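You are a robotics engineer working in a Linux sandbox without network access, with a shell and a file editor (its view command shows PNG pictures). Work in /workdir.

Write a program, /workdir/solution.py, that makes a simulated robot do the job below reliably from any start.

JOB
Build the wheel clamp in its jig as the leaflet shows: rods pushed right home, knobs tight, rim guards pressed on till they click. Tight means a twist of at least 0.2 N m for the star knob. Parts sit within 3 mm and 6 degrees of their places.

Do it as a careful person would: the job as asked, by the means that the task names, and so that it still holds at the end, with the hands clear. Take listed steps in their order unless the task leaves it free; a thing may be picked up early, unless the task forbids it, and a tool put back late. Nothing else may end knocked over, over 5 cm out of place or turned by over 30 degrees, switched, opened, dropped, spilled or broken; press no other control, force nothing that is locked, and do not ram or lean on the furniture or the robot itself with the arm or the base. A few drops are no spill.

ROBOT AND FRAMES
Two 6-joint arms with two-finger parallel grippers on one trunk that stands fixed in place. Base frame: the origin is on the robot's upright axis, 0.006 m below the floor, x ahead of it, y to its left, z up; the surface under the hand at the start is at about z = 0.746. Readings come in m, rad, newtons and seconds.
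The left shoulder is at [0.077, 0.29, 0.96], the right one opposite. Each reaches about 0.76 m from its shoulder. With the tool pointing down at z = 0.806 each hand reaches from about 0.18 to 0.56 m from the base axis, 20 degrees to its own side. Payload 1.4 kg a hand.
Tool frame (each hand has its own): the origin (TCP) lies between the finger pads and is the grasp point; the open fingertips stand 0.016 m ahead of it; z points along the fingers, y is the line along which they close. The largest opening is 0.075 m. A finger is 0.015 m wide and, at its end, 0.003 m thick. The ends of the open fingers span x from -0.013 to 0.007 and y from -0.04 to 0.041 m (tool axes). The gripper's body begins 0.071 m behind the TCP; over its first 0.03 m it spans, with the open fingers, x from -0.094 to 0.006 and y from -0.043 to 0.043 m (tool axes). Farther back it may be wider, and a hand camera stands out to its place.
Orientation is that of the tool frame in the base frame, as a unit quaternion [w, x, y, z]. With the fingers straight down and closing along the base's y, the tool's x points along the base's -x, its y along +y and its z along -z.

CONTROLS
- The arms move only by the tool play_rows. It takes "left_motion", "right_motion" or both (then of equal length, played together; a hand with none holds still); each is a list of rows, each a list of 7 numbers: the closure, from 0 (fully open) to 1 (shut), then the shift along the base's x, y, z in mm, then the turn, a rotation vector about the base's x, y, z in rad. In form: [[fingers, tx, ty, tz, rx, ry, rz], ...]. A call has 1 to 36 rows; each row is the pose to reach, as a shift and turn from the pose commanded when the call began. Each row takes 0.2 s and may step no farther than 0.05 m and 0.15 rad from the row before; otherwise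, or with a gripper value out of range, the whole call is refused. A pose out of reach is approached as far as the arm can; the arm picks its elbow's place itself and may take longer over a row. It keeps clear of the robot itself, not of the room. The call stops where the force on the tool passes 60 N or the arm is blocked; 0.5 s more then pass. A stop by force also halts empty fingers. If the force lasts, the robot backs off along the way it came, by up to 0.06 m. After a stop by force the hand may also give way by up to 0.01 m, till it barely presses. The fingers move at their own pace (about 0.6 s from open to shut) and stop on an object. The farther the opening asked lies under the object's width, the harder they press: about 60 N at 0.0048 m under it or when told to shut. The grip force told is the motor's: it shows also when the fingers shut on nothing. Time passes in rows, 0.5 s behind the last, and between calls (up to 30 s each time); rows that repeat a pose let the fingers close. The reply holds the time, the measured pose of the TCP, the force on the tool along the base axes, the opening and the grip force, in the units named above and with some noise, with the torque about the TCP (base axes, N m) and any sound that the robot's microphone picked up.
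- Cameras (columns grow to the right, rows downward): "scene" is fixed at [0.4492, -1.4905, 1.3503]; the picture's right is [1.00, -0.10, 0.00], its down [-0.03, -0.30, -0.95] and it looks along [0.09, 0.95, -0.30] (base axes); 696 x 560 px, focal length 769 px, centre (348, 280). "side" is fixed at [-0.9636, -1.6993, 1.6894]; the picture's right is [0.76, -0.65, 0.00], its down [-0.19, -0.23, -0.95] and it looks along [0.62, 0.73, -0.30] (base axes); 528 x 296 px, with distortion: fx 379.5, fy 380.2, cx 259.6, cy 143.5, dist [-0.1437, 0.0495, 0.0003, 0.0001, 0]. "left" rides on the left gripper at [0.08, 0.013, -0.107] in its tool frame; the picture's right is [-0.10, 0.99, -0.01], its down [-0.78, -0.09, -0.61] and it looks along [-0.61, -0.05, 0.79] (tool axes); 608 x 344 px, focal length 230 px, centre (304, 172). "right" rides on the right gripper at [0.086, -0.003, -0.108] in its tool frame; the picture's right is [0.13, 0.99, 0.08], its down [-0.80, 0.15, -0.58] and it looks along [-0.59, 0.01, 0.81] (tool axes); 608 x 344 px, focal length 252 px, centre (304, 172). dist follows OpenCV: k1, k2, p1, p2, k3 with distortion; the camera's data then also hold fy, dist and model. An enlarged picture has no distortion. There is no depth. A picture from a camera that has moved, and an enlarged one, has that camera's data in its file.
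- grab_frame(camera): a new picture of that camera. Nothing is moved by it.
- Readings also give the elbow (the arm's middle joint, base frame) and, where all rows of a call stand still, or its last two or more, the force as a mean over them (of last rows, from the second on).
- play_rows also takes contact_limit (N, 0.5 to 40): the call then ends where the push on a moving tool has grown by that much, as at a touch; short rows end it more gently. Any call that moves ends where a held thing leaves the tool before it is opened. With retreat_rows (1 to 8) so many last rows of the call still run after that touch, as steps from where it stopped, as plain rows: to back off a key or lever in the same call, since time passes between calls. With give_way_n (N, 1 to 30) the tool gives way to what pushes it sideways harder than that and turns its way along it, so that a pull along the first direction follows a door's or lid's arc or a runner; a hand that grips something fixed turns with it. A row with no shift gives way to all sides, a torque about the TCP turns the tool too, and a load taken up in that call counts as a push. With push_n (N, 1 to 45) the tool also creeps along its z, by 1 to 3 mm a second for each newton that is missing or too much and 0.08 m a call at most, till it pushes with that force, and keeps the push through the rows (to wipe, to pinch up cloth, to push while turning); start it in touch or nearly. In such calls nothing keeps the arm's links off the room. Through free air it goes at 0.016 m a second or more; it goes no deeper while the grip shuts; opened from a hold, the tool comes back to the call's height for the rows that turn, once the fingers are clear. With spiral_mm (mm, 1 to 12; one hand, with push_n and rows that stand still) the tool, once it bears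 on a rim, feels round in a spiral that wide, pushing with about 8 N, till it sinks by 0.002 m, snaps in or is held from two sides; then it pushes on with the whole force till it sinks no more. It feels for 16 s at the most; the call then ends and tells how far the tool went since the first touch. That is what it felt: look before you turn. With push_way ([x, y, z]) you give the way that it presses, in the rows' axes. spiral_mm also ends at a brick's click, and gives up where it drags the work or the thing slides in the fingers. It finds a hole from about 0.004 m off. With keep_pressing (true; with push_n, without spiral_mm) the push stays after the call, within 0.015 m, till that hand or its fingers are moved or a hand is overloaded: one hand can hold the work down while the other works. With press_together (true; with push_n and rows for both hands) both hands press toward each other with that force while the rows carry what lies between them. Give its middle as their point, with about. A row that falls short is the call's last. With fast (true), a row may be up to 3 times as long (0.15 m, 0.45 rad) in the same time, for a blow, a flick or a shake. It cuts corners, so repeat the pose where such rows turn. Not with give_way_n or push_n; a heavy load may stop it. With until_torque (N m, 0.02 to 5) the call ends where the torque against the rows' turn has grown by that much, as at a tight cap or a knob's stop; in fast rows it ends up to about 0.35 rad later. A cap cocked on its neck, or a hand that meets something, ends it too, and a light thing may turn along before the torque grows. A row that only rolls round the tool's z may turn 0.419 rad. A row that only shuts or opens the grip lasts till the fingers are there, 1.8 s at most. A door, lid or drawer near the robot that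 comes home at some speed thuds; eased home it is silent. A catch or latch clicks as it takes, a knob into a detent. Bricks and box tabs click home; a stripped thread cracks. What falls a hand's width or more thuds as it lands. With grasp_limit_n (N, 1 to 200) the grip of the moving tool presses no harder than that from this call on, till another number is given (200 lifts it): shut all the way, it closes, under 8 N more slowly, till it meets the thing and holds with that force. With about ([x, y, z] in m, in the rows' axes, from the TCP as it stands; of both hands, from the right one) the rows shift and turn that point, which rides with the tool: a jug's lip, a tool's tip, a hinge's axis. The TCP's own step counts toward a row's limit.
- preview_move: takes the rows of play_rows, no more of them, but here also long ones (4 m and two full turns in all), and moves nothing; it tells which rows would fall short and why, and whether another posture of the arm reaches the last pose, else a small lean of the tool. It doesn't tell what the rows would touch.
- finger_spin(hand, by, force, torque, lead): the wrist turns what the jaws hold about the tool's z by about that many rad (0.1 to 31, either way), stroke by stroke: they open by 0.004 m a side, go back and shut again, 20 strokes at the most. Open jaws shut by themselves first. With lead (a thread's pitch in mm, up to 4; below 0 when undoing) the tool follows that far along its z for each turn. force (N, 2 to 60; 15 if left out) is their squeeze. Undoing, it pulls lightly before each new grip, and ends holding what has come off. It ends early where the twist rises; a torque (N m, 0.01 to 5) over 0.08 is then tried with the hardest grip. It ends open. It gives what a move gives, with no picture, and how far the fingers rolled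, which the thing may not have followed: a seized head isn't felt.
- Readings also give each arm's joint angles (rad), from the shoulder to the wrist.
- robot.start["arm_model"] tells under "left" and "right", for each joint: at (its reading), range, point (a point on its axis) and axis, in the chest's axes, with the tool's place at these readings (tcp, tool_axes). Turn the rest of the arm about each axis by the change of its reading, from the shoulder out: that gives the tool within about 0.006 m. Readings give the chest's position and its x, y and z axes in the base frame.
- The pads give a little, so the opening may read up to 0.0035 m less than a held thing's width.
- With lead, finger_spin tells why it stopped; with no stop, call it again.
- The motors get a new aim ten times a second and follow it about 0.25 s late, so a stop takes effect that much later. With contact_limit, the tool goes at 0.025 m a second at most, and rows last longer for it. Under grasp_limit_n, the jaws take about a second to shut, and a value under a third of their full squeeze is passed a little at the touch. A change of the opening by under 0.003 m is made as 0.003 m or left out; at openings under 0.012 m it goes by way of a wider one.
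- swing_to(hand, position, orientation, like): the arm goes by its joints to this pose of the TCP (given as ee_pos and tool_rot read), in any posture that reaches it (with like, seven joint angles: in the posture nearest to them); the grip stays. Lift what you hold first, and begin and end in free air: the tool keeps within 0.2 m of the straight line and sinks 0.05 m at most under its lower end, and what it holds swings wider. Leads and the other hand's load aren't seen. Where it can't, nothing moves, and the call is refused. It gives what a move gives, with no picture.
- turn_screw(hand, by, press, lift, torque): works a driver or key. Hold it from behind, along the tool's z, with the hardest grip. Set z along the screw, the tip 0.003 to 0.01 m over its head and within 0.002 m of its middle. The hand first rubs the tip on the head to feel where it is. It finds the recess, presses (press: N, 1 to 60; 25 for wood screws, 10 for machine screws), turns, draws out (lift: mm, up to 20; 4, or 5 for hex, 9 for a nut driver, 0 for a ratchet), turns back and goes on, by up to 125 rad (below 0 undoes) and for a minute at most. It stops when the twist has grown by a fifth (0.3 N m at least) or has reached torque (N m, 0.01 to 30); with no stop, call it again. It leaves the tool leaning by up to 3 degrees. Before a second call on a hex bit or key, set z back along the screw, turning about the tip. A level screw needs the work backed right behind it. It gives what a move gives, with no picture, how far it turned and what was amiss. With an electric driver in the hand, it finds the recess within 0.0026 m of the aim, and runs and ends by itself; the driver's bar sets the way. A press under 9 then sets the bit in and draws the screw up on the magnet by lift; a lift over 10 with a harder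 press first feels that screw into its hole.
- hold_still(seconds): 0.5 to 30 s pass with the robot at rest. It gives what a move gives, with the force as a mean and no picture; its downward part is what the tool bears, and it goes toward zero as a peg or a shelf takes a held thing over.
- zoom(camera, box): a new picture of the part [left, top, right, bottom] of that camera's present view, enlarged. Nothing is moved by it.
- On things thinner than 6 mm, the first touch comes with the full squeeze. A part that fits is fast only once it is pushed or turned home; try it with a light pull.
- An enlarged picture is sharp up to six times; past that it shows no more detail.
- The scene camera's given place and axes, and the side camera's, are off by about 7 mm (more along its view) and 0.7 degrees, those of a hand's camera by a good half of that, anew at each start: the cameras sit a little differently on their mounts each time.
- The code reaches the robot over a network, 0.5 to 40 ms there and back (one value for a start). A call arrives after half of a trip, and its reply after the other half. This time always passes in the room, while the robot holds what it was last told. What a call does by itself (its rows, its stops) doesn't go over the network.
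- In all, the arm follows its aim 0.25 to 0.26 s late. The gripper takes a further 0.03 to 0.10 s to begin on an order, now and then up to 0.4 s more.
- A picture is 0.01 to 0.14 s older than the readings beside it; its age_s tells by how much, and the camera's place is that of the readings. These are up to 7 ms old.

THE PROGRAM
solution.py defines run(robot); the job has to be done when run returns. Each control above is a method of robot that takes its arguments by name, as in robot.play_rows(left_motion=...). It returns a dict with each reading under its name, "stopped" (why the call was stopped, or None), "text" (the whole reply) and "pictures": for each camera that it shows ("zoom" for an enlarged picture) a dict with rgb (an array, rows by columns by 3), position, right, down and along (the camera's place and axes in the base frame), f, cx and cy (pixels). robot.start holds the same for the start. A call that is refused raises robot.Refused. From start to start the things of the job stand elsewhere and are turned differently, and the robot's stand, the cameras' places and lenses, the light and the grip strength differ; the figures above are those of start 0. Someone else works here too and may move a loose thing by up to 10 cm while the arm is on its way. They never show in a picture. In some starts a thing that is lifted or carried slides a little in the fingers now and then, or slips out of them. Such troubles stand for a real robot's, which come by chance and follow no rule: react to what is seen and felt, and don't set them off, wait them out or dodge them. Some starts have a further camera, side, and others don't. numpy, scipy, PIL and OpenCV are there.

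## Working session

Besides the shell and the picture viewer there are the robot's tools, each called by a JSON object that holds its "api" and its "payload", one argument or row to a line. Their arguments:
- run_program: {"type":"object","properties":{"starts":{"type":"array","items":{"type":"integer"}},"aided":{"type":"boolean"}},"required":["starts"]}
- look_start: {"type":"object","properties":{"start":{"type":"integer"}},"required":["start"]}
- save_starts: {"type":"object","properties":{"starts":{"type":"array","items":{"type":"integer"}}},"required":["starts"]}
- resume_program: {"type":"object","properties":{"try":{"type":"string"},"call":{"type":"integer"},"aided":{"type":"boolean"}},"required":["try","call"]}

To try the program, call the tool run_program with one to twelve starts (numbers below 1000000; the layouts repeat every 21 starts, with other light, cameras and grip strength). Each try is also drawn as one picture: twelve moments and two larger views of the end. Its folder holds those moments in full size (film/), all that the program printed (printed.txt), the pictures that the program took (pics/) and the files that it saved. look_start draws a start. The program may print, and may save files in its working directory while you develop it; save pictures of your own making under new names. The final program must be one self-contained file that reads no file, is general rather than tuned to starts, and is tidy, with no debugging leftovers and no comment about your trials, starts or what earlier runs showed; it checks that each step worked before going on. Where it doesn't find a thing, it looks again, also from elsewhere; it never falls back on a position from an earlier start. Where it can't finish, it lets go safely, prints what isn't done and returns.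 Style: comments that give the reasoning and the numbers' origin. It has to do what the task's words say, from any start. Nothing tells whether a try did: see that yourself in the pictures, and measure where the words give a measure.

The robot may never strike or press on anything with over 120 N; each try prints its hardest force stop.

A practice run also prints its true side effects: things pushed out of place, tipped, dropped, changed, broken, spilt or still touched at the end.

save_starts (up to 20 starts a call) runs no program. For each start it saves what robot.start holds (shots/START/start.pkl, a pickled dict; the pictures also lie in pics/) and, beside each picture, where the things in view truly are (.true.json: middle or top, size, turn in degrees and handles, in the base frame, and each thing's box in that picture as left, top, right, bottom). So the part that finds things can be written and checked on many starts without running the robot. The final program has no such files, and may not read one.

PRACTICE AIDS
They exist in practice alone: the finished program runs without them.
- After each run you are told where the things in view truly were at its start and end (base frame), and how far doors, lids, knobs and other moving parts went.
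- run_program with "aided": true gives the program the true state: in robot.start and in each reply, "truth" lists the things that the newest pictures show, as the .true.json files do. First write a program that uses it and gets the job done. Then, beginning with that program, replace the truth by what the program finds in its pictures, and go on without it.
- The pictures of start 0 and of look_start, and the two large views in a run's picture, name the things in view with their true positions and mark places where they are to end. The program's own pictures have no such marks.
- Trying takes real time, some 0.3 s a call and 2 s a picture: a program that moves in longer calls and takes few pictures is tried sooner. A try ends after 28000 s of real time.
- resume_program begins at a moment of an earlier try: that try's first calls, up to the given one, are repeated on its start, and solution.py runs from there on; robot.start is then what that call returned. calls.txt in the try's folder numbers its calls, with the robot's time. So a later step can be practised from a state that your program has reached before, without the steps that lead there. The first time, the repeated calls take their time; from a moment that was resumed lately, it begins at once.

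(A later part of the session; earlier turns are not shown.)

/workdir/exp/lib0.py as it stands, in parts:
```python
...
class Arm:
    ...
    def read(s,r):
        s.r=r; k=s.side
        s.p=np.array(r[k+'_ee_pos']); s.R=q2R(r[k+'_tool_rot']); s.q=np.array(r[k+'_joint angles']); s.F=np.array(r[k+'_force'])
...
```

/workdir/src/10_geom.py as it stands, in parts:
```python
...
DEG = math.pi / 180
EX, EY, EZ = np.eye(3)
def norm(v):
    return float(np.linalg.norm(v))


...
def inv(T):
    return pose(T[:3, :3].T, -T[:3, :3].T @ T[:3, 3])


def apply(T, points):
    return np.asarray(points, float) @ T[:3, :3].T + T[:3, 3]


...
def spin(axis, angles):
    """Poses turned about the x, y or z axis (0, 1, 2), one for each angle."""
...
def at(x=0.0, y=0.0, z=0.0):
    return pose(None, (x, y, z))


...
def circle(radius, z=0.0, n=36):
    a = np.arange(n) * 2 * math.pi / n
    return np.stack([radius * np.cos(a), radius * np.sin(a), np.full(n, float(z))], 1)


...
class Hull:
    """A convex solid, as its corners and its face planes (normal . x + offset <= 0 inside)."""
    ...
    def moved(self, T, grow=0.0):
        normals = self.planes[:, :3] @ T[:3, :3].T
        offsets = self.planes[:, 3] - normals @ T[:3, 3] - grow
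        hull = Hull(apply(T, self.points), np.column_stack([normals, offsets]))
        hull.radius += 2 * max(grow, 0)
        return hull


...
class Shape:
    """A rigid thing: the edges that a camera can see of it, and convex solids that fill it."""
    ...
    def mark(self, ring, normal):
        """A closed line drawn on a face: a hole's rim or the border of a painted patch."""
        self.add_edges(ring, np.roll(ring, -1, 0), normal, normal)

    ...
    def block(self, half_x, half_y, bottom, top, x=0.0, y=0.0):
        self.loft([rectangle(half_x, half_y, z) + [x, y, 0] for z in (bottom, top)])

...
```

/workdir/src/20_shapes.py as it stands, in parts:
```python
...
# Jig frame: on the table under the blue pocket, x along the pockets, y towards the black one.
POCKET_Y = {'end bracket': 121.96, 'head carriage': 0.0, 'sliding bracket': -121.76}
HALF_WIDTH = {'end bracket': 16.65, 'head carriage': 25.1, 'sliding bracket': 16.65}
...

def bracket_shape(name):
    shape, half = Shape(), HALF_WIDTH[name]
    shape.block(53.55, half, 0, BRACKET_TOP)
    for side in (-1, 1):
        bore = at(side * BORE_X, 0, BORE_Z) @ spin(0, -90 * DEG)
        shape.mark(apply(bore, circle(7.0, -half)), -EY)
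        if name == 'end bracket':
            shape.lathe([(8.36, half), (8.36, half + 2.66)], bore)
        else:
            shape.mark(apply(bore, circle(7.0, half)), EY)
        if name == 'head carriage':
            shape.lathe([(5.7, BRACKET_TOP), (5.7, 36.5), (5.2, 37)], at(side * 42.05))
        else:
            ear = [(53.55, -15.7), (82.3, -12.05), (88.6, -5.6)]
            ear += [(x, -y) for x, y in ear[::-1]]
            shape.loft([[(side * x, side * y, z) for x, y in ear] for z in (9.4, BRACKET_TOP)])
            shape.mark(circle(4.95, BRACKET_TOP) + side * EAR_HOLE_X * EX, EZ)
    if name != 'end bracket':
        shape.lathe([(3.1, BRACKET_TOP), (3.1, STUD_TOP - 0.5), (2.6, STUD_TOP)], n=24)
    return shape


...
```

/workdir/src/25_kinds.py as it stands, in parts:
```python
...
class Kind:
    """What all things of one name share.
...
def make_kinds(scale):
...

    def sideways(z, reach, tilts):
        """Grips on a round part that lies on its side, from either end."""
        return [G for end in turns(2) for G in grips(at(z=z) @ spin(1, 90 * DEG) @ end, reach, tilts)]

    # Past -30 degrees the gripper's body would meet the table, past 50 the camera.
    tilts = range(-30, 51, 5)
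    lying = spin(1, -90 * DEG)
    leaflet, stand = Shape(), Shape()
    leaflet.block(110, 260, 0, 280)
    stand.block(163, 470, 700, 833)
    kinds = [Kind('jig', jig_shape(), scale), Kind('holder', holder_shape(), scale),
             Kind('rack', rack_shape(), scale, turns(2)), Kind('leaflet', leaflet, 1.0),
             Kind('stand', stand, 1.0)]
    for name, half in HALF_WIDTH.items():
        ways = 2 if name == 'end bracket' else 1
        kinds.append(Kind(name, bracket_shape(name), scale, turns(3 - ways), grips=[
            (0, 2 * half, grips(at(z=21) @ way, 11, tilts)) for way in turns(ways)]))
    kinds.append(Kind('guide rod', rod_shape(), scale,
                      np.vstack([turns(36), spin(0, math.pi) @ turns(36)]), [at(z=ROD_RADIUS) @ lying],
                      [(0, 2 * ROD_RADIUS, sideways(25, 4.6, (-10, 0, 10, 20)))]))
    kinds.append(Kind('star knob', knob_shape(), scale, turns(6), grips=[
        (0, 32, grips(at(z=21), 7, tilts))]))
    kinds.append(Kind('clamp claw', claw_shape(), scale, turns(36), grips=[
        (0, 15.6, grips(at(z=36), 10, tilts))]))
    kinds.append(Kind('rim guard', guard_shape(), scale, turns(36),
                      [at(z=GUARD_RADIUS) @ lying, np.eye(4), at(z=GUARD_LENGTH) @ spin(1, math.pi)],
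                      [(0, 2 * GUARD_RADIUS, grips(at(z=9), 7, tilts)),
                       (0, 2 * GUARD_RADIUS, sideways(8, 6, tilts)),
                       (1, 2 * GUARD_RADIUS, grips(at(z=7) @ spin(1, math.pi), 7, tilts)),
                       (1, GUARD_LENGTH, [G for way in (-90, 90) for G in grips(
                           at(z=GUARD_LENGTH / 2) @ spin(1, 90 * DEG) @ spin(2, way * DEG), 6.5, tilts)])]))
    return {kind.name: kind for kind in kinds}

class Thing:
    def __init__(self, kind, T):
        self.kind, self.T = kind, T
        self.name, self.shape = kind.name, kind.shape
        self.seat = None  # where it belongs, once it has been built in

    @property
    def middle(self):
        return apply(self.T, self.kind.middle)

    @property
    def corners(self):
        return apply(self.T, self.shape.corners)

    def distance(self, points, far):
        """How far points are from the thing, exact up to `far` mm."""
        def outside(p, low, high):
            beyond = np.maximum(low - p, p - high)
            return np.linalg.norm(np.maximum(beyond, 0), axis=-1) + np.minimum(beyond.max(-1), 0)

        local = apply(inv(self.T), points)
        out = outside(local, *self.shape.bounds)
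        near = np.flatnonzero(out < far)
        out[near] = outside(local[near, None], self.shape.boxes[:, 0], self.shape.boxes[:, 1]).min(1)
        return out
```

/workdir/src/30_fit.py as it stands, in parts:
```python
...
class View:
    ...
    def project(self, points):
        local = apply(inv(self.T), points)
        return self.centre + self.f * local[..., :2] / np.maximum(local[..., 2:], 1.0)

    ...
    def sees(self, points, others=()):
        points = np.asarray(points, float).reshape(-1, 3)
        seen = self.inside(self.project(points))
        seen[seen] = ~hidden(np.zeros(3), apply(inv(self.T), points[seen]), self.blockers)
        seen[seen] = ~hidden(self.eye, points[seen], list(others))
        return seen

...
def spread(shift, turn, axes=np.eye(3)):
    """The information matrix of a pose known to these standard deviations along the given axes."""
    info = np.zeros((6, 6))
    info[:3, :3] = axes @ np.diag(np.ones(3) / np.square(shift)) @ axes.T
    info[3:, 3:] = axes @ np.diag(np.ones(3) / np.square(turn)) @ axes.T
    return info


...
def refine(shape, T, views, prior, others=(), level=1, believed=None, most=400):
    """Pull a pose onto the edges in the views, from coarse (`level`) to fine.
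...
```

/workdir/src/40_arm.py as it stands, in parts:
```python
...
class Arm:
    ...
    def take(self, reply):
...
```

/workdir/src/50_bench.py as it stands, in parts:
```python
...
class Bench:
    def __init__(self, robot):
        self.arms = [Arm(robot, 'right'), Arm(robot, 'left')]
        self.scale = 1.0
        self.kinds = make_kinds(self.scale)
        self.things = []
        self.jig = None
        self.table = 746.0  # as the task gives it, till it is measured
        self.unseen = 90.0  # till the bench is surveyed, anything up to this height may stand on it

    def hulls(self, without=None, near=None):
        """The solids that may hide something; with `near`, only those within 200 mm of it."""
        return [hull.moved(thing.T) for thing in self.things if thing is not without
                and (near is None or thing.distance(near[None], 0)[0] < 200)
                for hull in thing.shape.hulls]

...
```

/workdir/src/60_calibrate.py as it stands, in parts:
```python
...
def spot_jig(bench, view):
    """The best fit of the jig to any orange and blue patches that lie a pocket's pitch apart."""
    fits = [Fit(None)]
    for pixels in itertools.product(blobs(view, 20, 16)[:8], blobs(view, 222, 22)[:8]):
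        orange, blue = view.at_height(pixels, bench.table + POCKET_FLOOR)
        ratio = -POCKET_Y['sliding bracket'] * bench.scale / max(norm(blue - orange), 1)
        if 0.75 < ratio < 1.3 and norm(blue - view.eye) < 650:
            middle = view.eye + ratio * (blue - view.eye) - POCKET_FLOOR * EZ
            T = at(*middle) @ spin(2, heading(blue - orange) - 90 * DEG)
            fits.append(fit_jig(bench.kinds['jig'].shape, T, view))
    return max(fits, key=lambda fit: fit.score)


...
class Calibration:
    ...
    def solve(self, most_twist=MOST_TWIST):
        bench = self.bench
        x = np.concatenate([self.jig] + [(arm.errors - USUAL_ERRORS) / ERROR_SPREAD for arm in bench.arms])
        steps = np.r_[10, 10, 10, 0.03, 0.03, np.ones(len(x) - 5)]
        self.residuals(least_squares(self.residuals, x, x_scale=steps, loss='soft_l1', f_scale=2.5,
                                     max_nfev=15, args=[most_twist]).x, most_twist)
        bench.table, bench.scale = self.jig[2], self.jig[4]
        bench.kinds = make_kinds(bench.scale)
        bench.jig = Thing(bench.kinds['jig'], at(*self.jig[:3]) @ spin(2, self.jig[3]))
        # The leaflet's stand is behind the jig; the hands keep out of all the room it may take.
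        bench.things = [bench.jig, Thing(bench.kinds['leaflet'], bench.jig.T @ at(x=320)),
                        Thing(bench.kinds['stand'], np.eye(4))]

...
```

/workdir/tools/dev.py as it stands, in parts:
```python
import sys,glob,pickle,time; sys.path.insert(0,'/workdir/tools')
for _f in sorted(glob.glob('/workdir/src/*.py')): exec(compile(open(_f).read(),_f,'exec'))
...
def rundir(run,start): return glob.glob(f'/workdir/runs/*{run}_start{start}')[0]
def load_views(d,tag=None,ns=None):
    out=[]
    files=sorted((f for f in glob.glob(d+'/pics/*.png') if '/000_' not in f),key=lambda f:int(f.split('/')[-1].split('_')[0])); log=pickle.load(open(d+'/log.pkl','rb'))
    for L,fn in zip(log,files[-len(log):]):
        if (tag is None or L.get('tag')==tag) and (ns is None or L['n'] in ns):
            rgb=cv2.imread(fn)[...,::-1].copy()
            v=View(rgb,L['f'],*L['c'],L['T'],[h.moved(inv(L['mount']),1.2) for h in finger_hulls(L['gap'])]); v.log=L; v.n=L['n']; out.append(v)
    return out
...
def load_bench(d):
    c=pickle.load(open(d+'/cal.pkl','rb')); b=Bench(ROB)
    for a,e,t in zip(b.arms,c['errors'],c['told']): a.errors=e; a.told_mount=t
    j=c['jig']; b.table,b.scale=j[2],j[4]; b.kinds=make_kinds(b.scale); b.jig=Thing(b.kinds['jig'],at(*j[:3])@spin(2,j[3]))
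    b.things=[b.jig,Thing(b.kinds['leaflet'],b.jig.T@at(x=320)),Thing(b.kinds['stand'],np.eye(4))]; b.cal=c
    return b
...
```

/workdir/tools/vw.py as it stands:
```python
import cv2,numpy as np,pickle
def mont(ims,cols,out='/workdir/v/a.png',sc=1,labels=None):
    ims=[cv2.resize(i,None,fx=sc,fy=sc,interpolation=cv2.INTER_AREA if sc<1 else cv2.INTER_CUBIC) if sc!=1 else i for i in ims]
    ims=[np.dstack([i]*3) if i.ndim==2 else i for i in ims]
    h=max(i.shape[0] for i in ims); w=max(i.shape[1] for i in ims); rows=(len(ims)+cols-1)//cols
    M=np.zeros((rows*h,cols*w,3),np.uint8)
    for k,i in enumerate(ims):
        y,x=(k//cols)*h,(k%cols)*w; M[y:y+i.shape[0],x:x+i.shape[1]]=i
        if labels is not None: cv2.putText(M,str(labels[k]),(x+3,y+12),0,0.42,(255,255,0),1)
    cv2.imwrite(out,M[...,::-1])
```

```bash
cd /workdir && python3 - <<'EOF'
p='src/20_shapes.py'; s=open(p).read()
s=s.replace('''def bracket_shape(name):''','''def leaflet_shape():
    """An A3 sheet in the plane x = 0, with some of its stand behind it."""
    shape = Shape()
    sheet = np.array([(0, -211, 0), (0, 211, 0), (0, 211, 300), (0, -211, 300)], float)
    shape.mark(sheet, -EX)
    shape.hulls.append(Hull([sheet, sheet + 20 * EX]))
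    return shape


def bracket_shape(name):''')
open(p,'w').write(s)
p='src/25_kinds.py'; s=open(p).read()
s=s.replace('''    leaflet, stand = Shape(), Shape()
    leaflet.block(110, 260, 0, 280)
''','''    stand = Shape()
''').replace("Kind('leaflet', leaflet, 1.0),\n             Kind('stand', stand, 1.0)]","Kind('stand', stand, 1.0),\n             Kind('leaflet', leaflet_shape(), 1.0, rests=[spin(1, 29 * DEG)])]")
open(p,'w').write(s)
for p in ('src/60_calibrate.py','exp/hook.py','tools/dev.py'):
    s=open(p).read().replace("at(x=320)","at(x=170)").replace("# The leaflet's stand is behind the jig; the hands keep out of all the room it may take.","# Till the leaflet has been seen, the hands take it to stand close behind the jig."); open(p,'w').write(s)
EOF
cat > src/65_search.py <<'EOF'


# ---------------------------------------------------------------------------------------------
# Finding things. Wide pictures from several places are pooled in a grid of cells over the bench;
# colour there says where to try a shape, and its edges decide whether it is there.
# ---------------------------------------------------------------------------------------------

CELL = 3.0
LAYERS = np.arange(2.0, 120, 6)  # heights over the table
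WARM, BLUE, DARK, SHINY, PALE, MAT = range(6)
COLOURS = {'sliding bracket': WARM, 'rim guard': WARM, 'head carriage': BLUE, 'end bracket': DARK,
           'star knob': DARK, 'holder': DARK, 'rack': DARK, 'guide rod': SHINY, 'clamp claw': SHINY,
           'leaflet': PALE}


def tints(view):
    """Brightness, greenness and warmth, as logarithms: a colour cast only adds to them."""
    r, g, b = cv2.split(np.log(cv2.GaussianBlur(view.rgb, (0, 0), 0.8).astype(np.float32) + 8))
    return np.dstack([g, g - (r + b) / 2, r - b])


def colour_masks(bench, views):
    """For each view of one camera, which pixels are of which colour. The green mat, which covers
    most of the ground round the jig, and the grey things on it set the scale."""
    ground = apply(bench.jig.T, list(itertools.product(range(-200, 201, 20), range(-600, 501, 20), [0])))
    samples = np.vstack([tints(view)[tuple(view.project(ground[view.sees(ground)]).astype(int).T[::-1])]
                         for view in views])
    grey, green = np.percentile(samples[:, 1], (5, 40))
    mat = np.median(samples[samples[:, 1] >= green], 0)
    for view in views:
        light, greenness, warmth = cv2.split(tints(view) - mat)
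        warm, blue = warmth > 0.9, warmth < -0.6
        plain = ~warm & ~blue
        neutral = plain & ((greenness < -0.5 * max(mat[1] - grey, 0.14)) | (light < -0.8))
        # Polished steel mirrors the mat; it shows only by standing out from what is round it.
        smooth = cv2.GaussianBlur(view.rgb, (0, 0), 0.8)
        around = cv2.medianBlur(smooth, 21)
        shiny = cv2.absdiff(smooth, around).max(2) > 4 + 0.07 * around[..., 1]
        shiny = plain & (cv2.morphologyEx(shiny.astype(np.uint8), cv2.MORPH_CLOSE, np.ones((5, 5))) > 0)
        masks = np.dstack([warm, blue, neutral & (light < 0), shiny, neutral & (light >= 0),
                           plain & ~neutral, np.ones_like(warm)]).astype(np.uint8)
        hand = np.zeros(warm.shape, np.uint8)
        for hull in view.blockers:
            cv2.fillConvexPoly(hand, cv2.convexHull(view.project(apply(view.T, hull.points)).astype(np.int32)), 1)
        masks[cv2.dilate(hand, np.ones((9, 9))) > 0] = 0
        yield view, masks


def footprints(kind, rest):
    """Points in a thing that lies as `rest`, points just round it, and the headings worth trying."""
    thing = Thing(kind, rest)
    low, high = thing.corners.min(0) - 12, thing.corners.max(0) + 12
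    low[2], high[2] = 1, min(high[2], 75)
    points = np.random.default_rng(0).uniform(low, high, (4000, 3))
    depth = thing.distance(points, 20)
    body, halo = points[depth < -1.5][:60], points[(depth > 6) & (depth < 12)][:60]
    period = next(turn for turn in np.array([10, 60, 180, 360]) * DEG
                  if np.abs(kind.twins - inv(rest) @ spin(2, turn) @ rest).max((1, 2)).min() < 1e-6)
    step = min(5 / np.hypot(*body[:, :2].T).max(), 20 * DEG)
    return body, halo, np.arange(0, period - 1e-6, step)


class Search:
    def __init__(self, bench, views):
        self.bench, self.views = bench, views
        self.origin = np.array([100.0, -800.0])
        grid = np.stack(np.meshgrid(np.arange(310), np.arange(534), [0], indexing='ij'), -1)[:, :, 0]
        self.cells = grid * CELL + [*self.origin, bench.table]
        sums = np.zeros((len(LAYERS), *grid.shape[:2], MAT + 2), np.float32)
        for arm in {view.arm for view in views}:
            for view, masks in colour_masks(bench, [view for view in views if view.arm is arm]):
                nearness = (200 / np.linalg.norm(self.cells - view.eye, axis=2, keepdims=True)) ** 2
                nearness = nearness.astype(np.float32)
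                lens = np.array([[view.f, 0, view.centre[0]], [0, view.f, view.centre[1]], [0, 0, 1]])
                ahead = ((self.cells - view.eye) @ view.T[:3, 2] > 100)[..., None]
                for layer, z in zip(sums, LAYERS):
                    plane = np.array([[0, CELL, 0, 0], [CELL, 0, 0, 0], [*self.origin, bench.table + z, 1]]).T
                    layer += nearness * ahead * cv2.warpPerspective(
                        masks, lens @ inv(view.T)[:3] @ plane, grid.shape[1::-1],
                        flags=cv2.INTER_NEAREST | cv2.WARP_INVERSE_MAP)
        self.shares = sums[..., :-1] / (sums[..., -1:] + 0.05)
        mat = cv2.erode((self.shares[0, ..., MAT] > 0.7).astype(np.uint8), np.ones((5, 5)))
        _, labels, stats, _ = cv2.connectedComponentsWithStats(mat)
        largest = labels == 1 + np.argmax(stats[1:, cv2.CC_STAT_AREA])
        self.mat = ConvexHull(self.cells[largest, :2]).equations

    def index(self, points):
        return np.round((points[..., :2] - self.origin) / CELL).astype(np.int32)

    def supports(self):
        """The height over the table of whatever a loose thing could lie on, for each cell."""
        heights = np.zeros(self.cells.shape[:2], np.float32)
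        hulls = [hull.moved(thing.T) for thing in self.bench.things if not thing.loose
                 for hull in thing.shape.hulls]
        for hull in sorted(hulls, key=lambda hull: hull.points[:, 2].max()):
            cv2.fillConvexPoly(heights, cv2.convexHull(self.index(hull.points)[:, ::-1].copy()),
                               hull.points[:, 2].max() - self.bench.table)
        return heights

    def guesses(self, kind, rest, allowed, count):
        """The poses in which a thing that lies as `rest` is best filled with its colour."""
        shares, supports = self.shares[..., COLOURS[kind.name]].reshape(len(LAYERS), -1), self.supports()
        body, halo, turns = footprints(kind, rest)
        cells = np.flatnonzero(allowed.ravel() & (shares.max(0) > 0.3))
        best = np.zeros((3, supports.size), np.float32)
        for turn in turns:
            points = apply(spin(2, turn), np.vstack([body, halo]))
            steps = np.round(points[:, :2] / CELL).astype(int) @ [supports.shape[1], 1]
            under = (cells[:, None] + steps) % supports.size
            lift = supports.ravel()[under[:, :len(body)]].max(1)
            layers = np.minimum((points[:, 2] + lift[:, None] + 1) // 6, len(LAYERS) - 1).astype(int)
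            filled = shares[layers, under]
            score = filled[:, :len(body)].mean(1) - 0.6 * filled[:, len(body):].mean(1) - lift / 300
            better = score > best[0, cells]
            best[:, cells[better]] = score[better], np.full(better.sum(), turn), lift[better]
        scores, found = best[0].reshape(supports.shape), []
        while len(found) < count and scores.max() > 0.1:
            k = int(scores.argmax())
            i, j = divmod(k, scores.shape[1])
            found.append((scores[i, j], at(*self.cells[i, j] + best[2, k] * EZ) @ spin(2, best[1, k]) @ rest))
            cv2.circle(scores, (j, i), 3, 0, -1)
        return found

    def fit(self, kind, T):
        middle = apply(T, kind.middle)
        others = self.bench.hulls(near=middle)
        marks = apply(T, kind.shape.corners[::len(kind.shape.corners) // 8])
        views = sorted(self.views, key=lambda v: -v.sees(marks).mean() / norm(v.eye - middle))[:4]
        return refine(kind.shape, T, views, spread((8, 8, 2), np.array([2, 2, 15]) * DEG), others, most=200)

    def find(self, kind, rests=1, near=None, count=12):
        """Fits of a kind to what is not yet known, the likeliest first."""
        allowed = (self.cells[..., :2] @ self.bench.edges[:, :2].T + self.bench.edges[:, 2]).max(2) < 15
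        if near is not None:
            allowed &= np.linalg.norm(self.cells[..., :2] - near[:2], axis=2) < 170
        guesses = [guess for rest in kind.rests[:rests] for guess in self.guesses(kind, rest, allowed, count)]
        fits = []
        for filled, T in guesses:
            fit = self.fit(kind, T)
            fit.filled = filled
            fit.merit = fit.score + filled
            fits.append(fit)
        return sorted(fits, key=lambda fit: -fit.merit)
EOF
python3 - <<'EOF'
p='/workdir/src/25_kinds.py'; s=open(p).read()
s=s.replace('''    @property
    def middle(self):''','''    @property
    def loose(self):
        return len(self.kind.grips) > 0 and self.seat is None

    @property
    def middle(self):''')
open(p,'w').write(s)
p='/workdir/tools/dev.py'; s=open(p).read()
s=s.replace("v.log=L; v.n=L['n'];","v.log=L; v.n=L['n']; v.arm=L['side'];")
s+='''def log_truth(d):
    T={}
    for L in pickle.load(open(d+'/log.pkl','rb')):
        for t in L.get('truth') or []: T[(t['name'],round(t['centre'][0]*100),round(t['centre'][1]*100))]=t
    return list(T.values())
'''
open(p,'w').write(s)
EOF
cat > tools/det.py <<'EOF'
import sys; sys.path.insert(0,'/workdir/tools')
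from dev import *
for s in sys.argv[2:]:
    d=rundir(sys.argv[1],s); b=load_bench(d); V=load_views(d,'survey'); TR=log_truth(d); t0=time.time()
    S=Search(b,V); b.edges=S.mat; print('START',s,'grid %.1f'%(time.time()-t0))
    for name,n,r,c in (('leaflet',1,1,3),('holder',1,1,6),('sliding bracket',1,1,4),('head carriage',1,1,4),('guide rod',2,1,12),('rack',1,1,8),('end bracket',1,1,8),('rim guard',4,3,8),('star knob',2,1,20),('clamp claw',4,1,40)):
        t0=time.time(); k=b.kinds[name]; F=S.find(k,r,count=c); out=[]; got=[]
        for f in F:
            th=Thing(k,f.T)
            if any(o.distance(th.middle[None],20)[0]<3 for o in b.things+got): continue
            got.append(th); tr=[norm(th.middle-1000*np.array(t['centre'])) for t in TR if t['name']==name]
            out.append(('| ' if len(got)==n+1 else '')+'%.2f+%.2f'%(f.score,f.filled)+('(%.0f)'%min(tr) if tr else str((inv(b.jig.T)@f.T)[:3,3].round())))
            if len(got)>n: break
        b.things+=got[:n]; print(' ',name[-7:],' '.join(out),'%.1fs'%(time.time()-t0))
EOF
python3 tools/det.py 014 2 4 6
```

```text
START 2 grid 1.6
  leaflet 0.42+0.44(902) | 0.00+0.43(99) 28.1s
  holder 0.58+0.64[-167. -372.    1.] | 0.58+0.63[-167. -372.    1.] 24.3s
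  bracket 0.59+0.71(10) 0.7s
  arriage 0.58+0.64(11) 0.5s
  ide rod 0.41+0.71(32) 0.39+0.73(8) | 0.39+0.66(16) 17.5s
  rack 0.46+0.80[-169.   -6.    0.] | 0.43+0.62[-168.   -6.   -0.] 13.7s
  bracket 0.56+0.71(7) 23.5s
  m guard 0.51+0.85(13) 0.43+0.85(13) 0.31+0.87(10) 0.29+0.86(15) | 0.10+0.65(246) 0.5s
  ar knob 0.44+0.79(9) 0.36+0.77(11) 1.3s
  mp claw 0.34+0.80(10) 0.38+0.76(9) 0.39+0.65(11) 0.37+0.59(7) | 0.20+0.58(411) 0.8s
START 4 grid 1.5
  leaflet 0.29+0.50(850) 26.0s
  holder 0.71+0.62[-164. -372.    0.] | 0.67+0.65[-164. -372.   -0.] 23.6s
  bracket 0.56+0.54(5) 1.0s
  arriage 0.59+0.63(8) 0.5s
  ide rod 0.40+0.65(17) 0.43+0.57(732) | 0.37+0.60(14) 19.5s
  rack 0.35+0.64[-170.   -5.    1.] | 0.35+0.55[-170.   -6.    1.] 12.9s
  bracket 0.47+0.76(7) 19.3s
  m guard 0.41+0.89(6) 0.29+0.90(5) 0.27+0.89(6) 0.22+0.93(9) | 0.11+0.66(228) 0.6s
  ar knob 0.47+0.80(5) 0.48+0.60(4) 1.0s
  mp claw 0.39+0.74(6) 0.37+0.73(5) 0.37+0.61(4) 0.34+0.62(3) | 0.12+0.53(178) 0.8s
START 6 grid 1.5
  leaflet 0.03+0.44(907) | 0.00+0.42(75) 30.0s
  holder 0.54+0.67[-165. -373.   -1.] | 0.54+0.65[-165. -372.   -1.] 27.9s
  bracket 0.43+0.65(3) 1.2s
  arriage 0.57+0.59(3) 0.6s
  ide rod 0.39+0.72(7) 0.34+0.74(7) 21.1s
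  rack 0.43+0.86[-168.   -7.    1.] | 0.43+0.70[-168.   -7.    1.] 15.2s
  bracket 0.53+0.73(2) 25.4s
  m guard 0.30+0.86(3) 0.22+0.88(8) 0.22+0.82(9) 0.24+0.79(4) | 0.09+0.63(337) 0.7s
  ar knob 0.33+0.76(3) 0.36+0.73(2) 1.2s
  mp claw 0.36+0.79(2) 0.32+0.62(2) 0.30+0.63(1) 0.36+0.50(2) | 0.10+0.48(113) 0.7s
```

```bash
cd /workdir && python3 - <<'EOF'
p='src/65_search.py'; s=open(p).read()
s=s.replace('''    points = np.random.default_rng(0).uniform(low, high, (4000, 3))
    depth = thing.distance(points, 20)
    body, halo = points[depth < -1.5][:60], points[(depth > 6) & (depth < 12)][:60]
''','''    points = np.random.default_rng(0).uniform(low, high, (6000, 3))
    depth = thing.distance(points, 20)
    # A third of them are taken at the far ends, which alone tell where a long thing begins.
    body, halo = (np.vstack([some[:36], some[np.argsort(-np.hypot(*some[:, :2].T))[:36:2]]])
                  for some in (points[depth < -1.5], points[(depth > 6) & (depth < 12)]))
''')
s=s.replace('''        cells = np.flatnonzero(allowed.ravel() & (shares.max(0) > 0.3))
''','''        possible = (shares.max(0) > 0.35) & allowed.ravel()
        starts = np.flatnonzero(possible)
''').replace('''            under = (cells[:, None] + steps) % supports.size
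''','''            cells = starts[possible.take(starts[:, None] + steps[:len(body):5], mode='wrap').mean(1) > 0.75]
            under = (cells[:, None] + steps) % supports.size
''')
open(p,'w').write(s)
p='tools/det.py'; s=open(p).read()
s=s.replace("if any(o.distance(th.middle[None],20)[0]<3 for o in b.things+got): continue","body=apply(f.T@inv(k.rests[0]),footprints(k,k.rests[0])[0])\n            if any((o.distance(body,20)<0).mean()>.15 for o in b.things+got): continue").replace("S=Search(b,V);","b.things.pop(1); S=Search(b,V);")
s=s.replace("if t['name']==name]","if t['name']==name!='leaflet']")
open(p,'w').write(s)
EOF
python3 tools/det.py 014 2 4 6
```

```text
START 2 grid 1.6
  leaflet 0.65+0.44[ 231. -108.    4.] | 0.00+0.45[ 394. -117.    0.] 4.1s
  holder 0.58+0.75[-167. -372.    1.] 16.5s
  bracket 0.59+0.72(10) 0.2s
  arriage 0.58+0.69(11) 0.2s
  ide rod 0.34+0.81(8) 0.40+0.63(16) | 0.34+0.69(15) 7.4s
  rack 0.47+0.81[-169.   -6.    0.] | 0.16+0.58[36. 20.  3.] 6.3s
  bracket 0.62+0.67(5) 14.9s
  m guard 0.52+0.85(13) 0.45+0.84(13) 0.29+0.86(15) 0.26+0.87(6) | 0.10+0.66(247) 0.5s
  ar knob 0.45+0.83(9) 0.36+0.78(11) 1.1s
  mp claw 0.34+0.80(10) 0.38+0.75(9) 0.39+0.66(11) 0.37+0.64(7) | 0.20+0.55(411) 0.8s
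START 4 grid 1.5
  leaflet 0.69+0.47[205. -22.  -1.] | 0.00+0.46[318. -37.   0.] 4.3s
  holder 0.67+0.71[-164. -372.   -0.] 9.8s
  bracket 0.56+0.56(5) 0.2s
  arriage 0.59+0.67(8) 0.2s
  ide rod 0.40+0.65(17) 0.48+0.56(750) | 0.37+0.62(15) 6.9s
  rack 0.35+0.67[-170.   -5.    1.] | 0.06+0.54[ 28. 200.   7.] 6.4s
  bracket 0.49+0.78(8) | 0.18+0.65(788) 10.8s
  m guard 0.29+0.92(4) 0.27+0.91(8) 0.23+0.91(7) 0.23+0.90(9) | 0.13+0.70(227) 0.6s
  ar knob 0.50+0.78(5) 1.0s
  mp claw 0.39+0.76(6) 0.37+0.75(5) 0.37+0.64(4) 0.34+0.65(3) | 0.09+0.55(158) 0.9s
START 6 grid 1.5
  leaflet 0.28+0.42[283. -46. -11.] | 0.00+0.42[311. -31.   0.] 4.6s
  holder 0.54+0.73[-165. -373.   -1.] 12.2s
  bracket 0.43+0.61(3) 0.3s
  arriage 0.50+0.67(1) 0.2s
  ide rod 0.39+0.76(8) 0.35+0.74(8) | 0.28+0.60(137) 7.7s
  rack 0.43+0.90[-168.   -7.    1.] | 0.06+0.61[-98.  -9.   8.] 5.4s
  bracket 0.47+0.75(3) 12.9s
  m guard 0.29+0.87(4) 0.20+0.91(7) 0.24+0.86(4) 0.18+0.84(8) | 0.10+0.66(348) 0.6s
  ar knob 0.34+0.78(3) 0.35+0.72(2) 1.0s
  mp claw 0.36+0.78(2) 0.32+0.64(2) 0.30+0.63(1) 0.36+0.52(2) | 0.12+0.51(229) 0.8s
```

```bash
cd /workdir && python3 - <<'EOF'
p='src/65_search.py'; s=open(p).read()
s=s.replace('''        possible = (shares.max(0) > 0.35) & allowed.ravel()
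''','''        lowest = np.minimum((supports.ravel() + np.median(body[:, 2])) // 6, len(LAYERS) - 3).astype(int)
        possible = allowed.ravel() & (np.take_along_axis(shares, lowest + [[0], [2]], 0).max(0) > 0.4)
''').replace("starts = np.flatnonzero(possible)","starts = np.flatnonzero(possible)[::3 if len(turns) > 40 else 1]")
a=s.index("    def find(self")
s=s[:a]+'''    def find(self, kind, rests, near=None):
        """Poses where a thing of this kind may be that is not yet known, the likeliest first."""
        # The mat's found border lies some 6 mm inside the true one.
        allowed = self.bench.on_mat(self.cells) > np.abs(kind.shape.bounds).max() / 8 - 12
        if near is not None:
            allowed &= np.linalg.norm(self.cells[..., :2] - near[:2], axis=2) < 170
        guesses = sorted((guess for rest in rests for guess in self.guesses(kind, rest, allowed, 120)),
                         key=lambda guess: -guess[0])
        offered, fits = [], []
        for batch, least in ((guesses[:16], 1.0), (guesses[16:150], 0.7)):
            for filled, T in batch:
                fit = self.fit(kind, T)
                fits.append((1.5 * fit.score + 0.75 * filled, Thing(kind, fit.T)))
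            for merit, thing in sorted(fits, key=lambda fit: -fit[0]):
                if merit > least and not any(map(thing.overlaps, self.bench.things + offered)):
                    offered.append(thing)
                    thing.merit = merit
                    yield thing
'''
s=s.replace('''        mat = cv2.erode((self.shares''','''
    def mat_border(self):
        mat = cv2.erode((self.shares''').replace("self.mat = ConvexHull","return ConvexHull")
open(p,'w').write(s)
p='src/25_kinds.py'; s=open(p).read()
s+='''
    def overlaps(self, other):
        inner = [hull.centre + share * (corner - hull.centre) for hull in self.shape.hulls
                 for corner in hull.points[::len(hull.points) // 8] for share in (0.2, 0.6)]
        return (other.distance(apply(self.T, inner), 1) < 0).mean() > 0.2
'''
open(p,'w').write(s)
p='src/50_bench.py'; s=open(p).read()
s=s.replace('''        self.unseen = 90.0''','''        self.border = None  # of the mat, as lines
        self.unseen = 90.0''').replace('''    def hulls(self''','''    def on_mat(self, points):
        """How far points lie inside the mat's border."""
        return -(points[..., :2] @ self.border[:, :2].T + self.border[:, 2]).max(-1)

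    def hulls(self''')
open(p,'w').write(s)
EOF
cat > tools/det.py <<'EOF'
import sys; sys.path.insert(0,'/workdir/tools')
from dev import *
for s in sys.argv[2:]:
    d=rundir(sys.argv[1],s); b=load_bench(d); V=load_views(d,'survey'); TR=log_truth(d); t0=time.time()
    b.things.pop(1); S=Search(b,V); b.border=S.mat_border(); line=[]
    for name,n in (('leaflet',1),('holder',1),('sliding bracket',1),('head carriage',1),('rack',1),('guide rod',2),('end bracket',1),('rim guard',4),('clamp claw',4),('star knob',2)):
        k=b.kinds[name]; out=[]
        for th in itertools.islice(S.find(k,k.rests),n):
            b.things.append(th); tr=[norm(th.middle-1000*np.array(t['centre'])) for t in TR if t['name']==name!='leaflet']
            out.append('%.2f'%th.merit+('(%.0f)'%min(tr) if tr else str((inv(b.jig.T)@th.T)[:2,3].astype(int))))
        line.append(name[-5:].strip()+' '+' '.join(out)+' MISSING'*(len(out)<n))
    print(s,'%.0fs'%(time.time()-t0),'; '.join(line))
EOF
(OMP_NUM_THREADS=1 python3 tools/det.py 014 0 1 2 3 4 > /tmp/o1 2>&1 &  OMP_NUM_THREADS=1 python3 tools/det.py 014 5 6 7 8 9 > /tmp/o2 2>&1; wait); cat /tmp/o1 /tmp/o2
```

```text
0 6s aflet 1.58[235   4]; older 1.39[-165 -370]; acket 1.37(5); riage 1.40(3); rack 1.32[-167   -6]; e rod 1.24(7) 1.17(724); acket 1.22(8); guard 1.15(3) 1.13(3) 1.10(4) 1.02(3); claw 1.23(3) 1.15(3) 1.14(4) 1.05(3); knob 1.43(3) 1.13(5)
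1 9s aflet 1.40[ 236 -144]; older 1.39[-167 -371]; acket 1.02(7); riage 1.26(8); rack 1.01[-169   -7]; e rod 1.09(16) 1.05(5); acket 1.13(8); guard 1.19(5) 1.15(6) 1.37(4) 1.11(6); claw 1.11(6) 1.11(6) 1.07(6) 0.95(7); knob 1.35(10) 1.23(8)
2 7s aflet 1.30[ 231 -108]; older 1.42[-167 -371]; acket 1.41(10); riage 1.39(11); rack 1.28[-169   -3]; e rod 1.10(8) 1.05(10); acket 1.44(5); guard 1.42(13) 1.09(10) 1.31(13) 1.15(13); claw 1.14(9) 1.11(10) 1.07(11) 1.04(7); knob 1.29(9) 1.13(11)
3 10s aflet 1.45[187 -71]; older 1.45[-165 -371]; acket 1.26(3); riage 1.38(2); rack 1.28[-168   -3]; e rod 1.21(8) 1.06(7); acket 1.39(2); guard 1.28(507) 1.05(506) 0.91(495) 0.84(487); claw 1.16(5) 1.07(4) 1.06(4) 0.91(5); knob 1.35(3) 0.96(6)
4 9s aflet 1.39[204 -21]; older 1.53[-164 -371]; acket 1.26(5); riage 1.39(8); rack 1.02[-169   -5]; e rod 1.13(754) 1.11(742); acket 1.29(8); guard 1.24(6) 1.12(4) 1.09(8) 1.03(7); claw 1.16(6) 1.12(5) 1.04(4) 0.99(3); knob 1.34(5) 1.14(4)
5 9s aflet 1.53[202 -75]; older 1.49[-166 -370]; acket 1.20(8); riage 1.38(8); rack 1.41[-169   -3]; e rod 1.30(12) 1.22(13); acket 1.30(7); guard 1.21(6) 1.16(5) 1.03(5) 1.09(5); claw 1.14(5) 1.12(4) 1.00(6) 0.96(7); knob 1.34(7) 1.25(5)
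6 9s aflet 1.15[217 -86]; older 1.35[-164 -372]; acket 1.09(3); riage 1.25(1); rack 1.31[-167   -6]; e rod 1.15(8) 1.04(6); acket 1.27(2); guard 1.09(4) 1.05(4) 1.54(808) 1.44(727); claw 1.13(2) 0.96(2) 0.93(1) 0.93(2); knob 1.09(3) 1.07(2)
7 9s aflet 1.58[242  -6]; older 1.54[-165 -369]; acket 1.24(3); riage 1.15(2); rack 1.09[-168   -3]; e rod 1.25(10) 1.05(2); acket 1.35(5); guard 1.14(6) 1.08(5) 1.35(6) 0.99(576); claw 1.14(5) 1.08(5) 1.03(5) 0.95(1); knob 1.37(4) 1.33(3)
8 9s aflet 1.15[ 196 -104]; older 1.30[-165 -371]; acket 1.37(4); riage 1.44(4); rack 1.00[-168   -6]; e rod 1.11(6) 1.04(714); acket 1.29(5); guard 1.10(6) 1.09(5) 1.05(6) 1.25(547); claw 1.22(4) 1.17(3) 1.05(2) 0.88(3); knob 1.22(3) 1.19(3)
9 9s aflet 1.49[ 204 -188]; older 1.58[-164 -370]; acket 1.40(5); riage 1.33(6); rack 1.18[-170   -6]; e rod 1.26(12) 1.15(8); acket 1.37(4); guard 1.34(6) 1.30(3) 1.28(6) 1.41(546); claw 1.20(5) 1.18(3) 1.18(5) 0.99(2); knob 1.43(3) 1.17(3)
```

```bash
cd /workdir && ls && wc -l src/* tools/*
```

```text
exp
pics
runs
shots
solution.py
src
start0
tools
v
  218 src/10_geom.py
  164 src/20_shapes.py
  108 src/25_kinds.py
  210 src/30_fit.py
  210 src/40_arm.py
  106 src/50_bench.py
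  181 src/60_calibrate.py
  155 src/65_search.py
   26 src/70_survey.py
    6 tools/build.py
   12 tools/det.py
   32 tools/dev.py
   54 tools/fingfit.py
   27 tools/kinfit.py
   40 tools/measure.py
   16 tools/mont.py
   30 tools/pose6.py
    3 tools/pr
   20 tools/recal.py
   66 tools/sfm.py
   93 tools/shapes_p.py
   12 tools/tri.py
    7 tools/truth.py
   10 tools/vw.py
 1806 total
```

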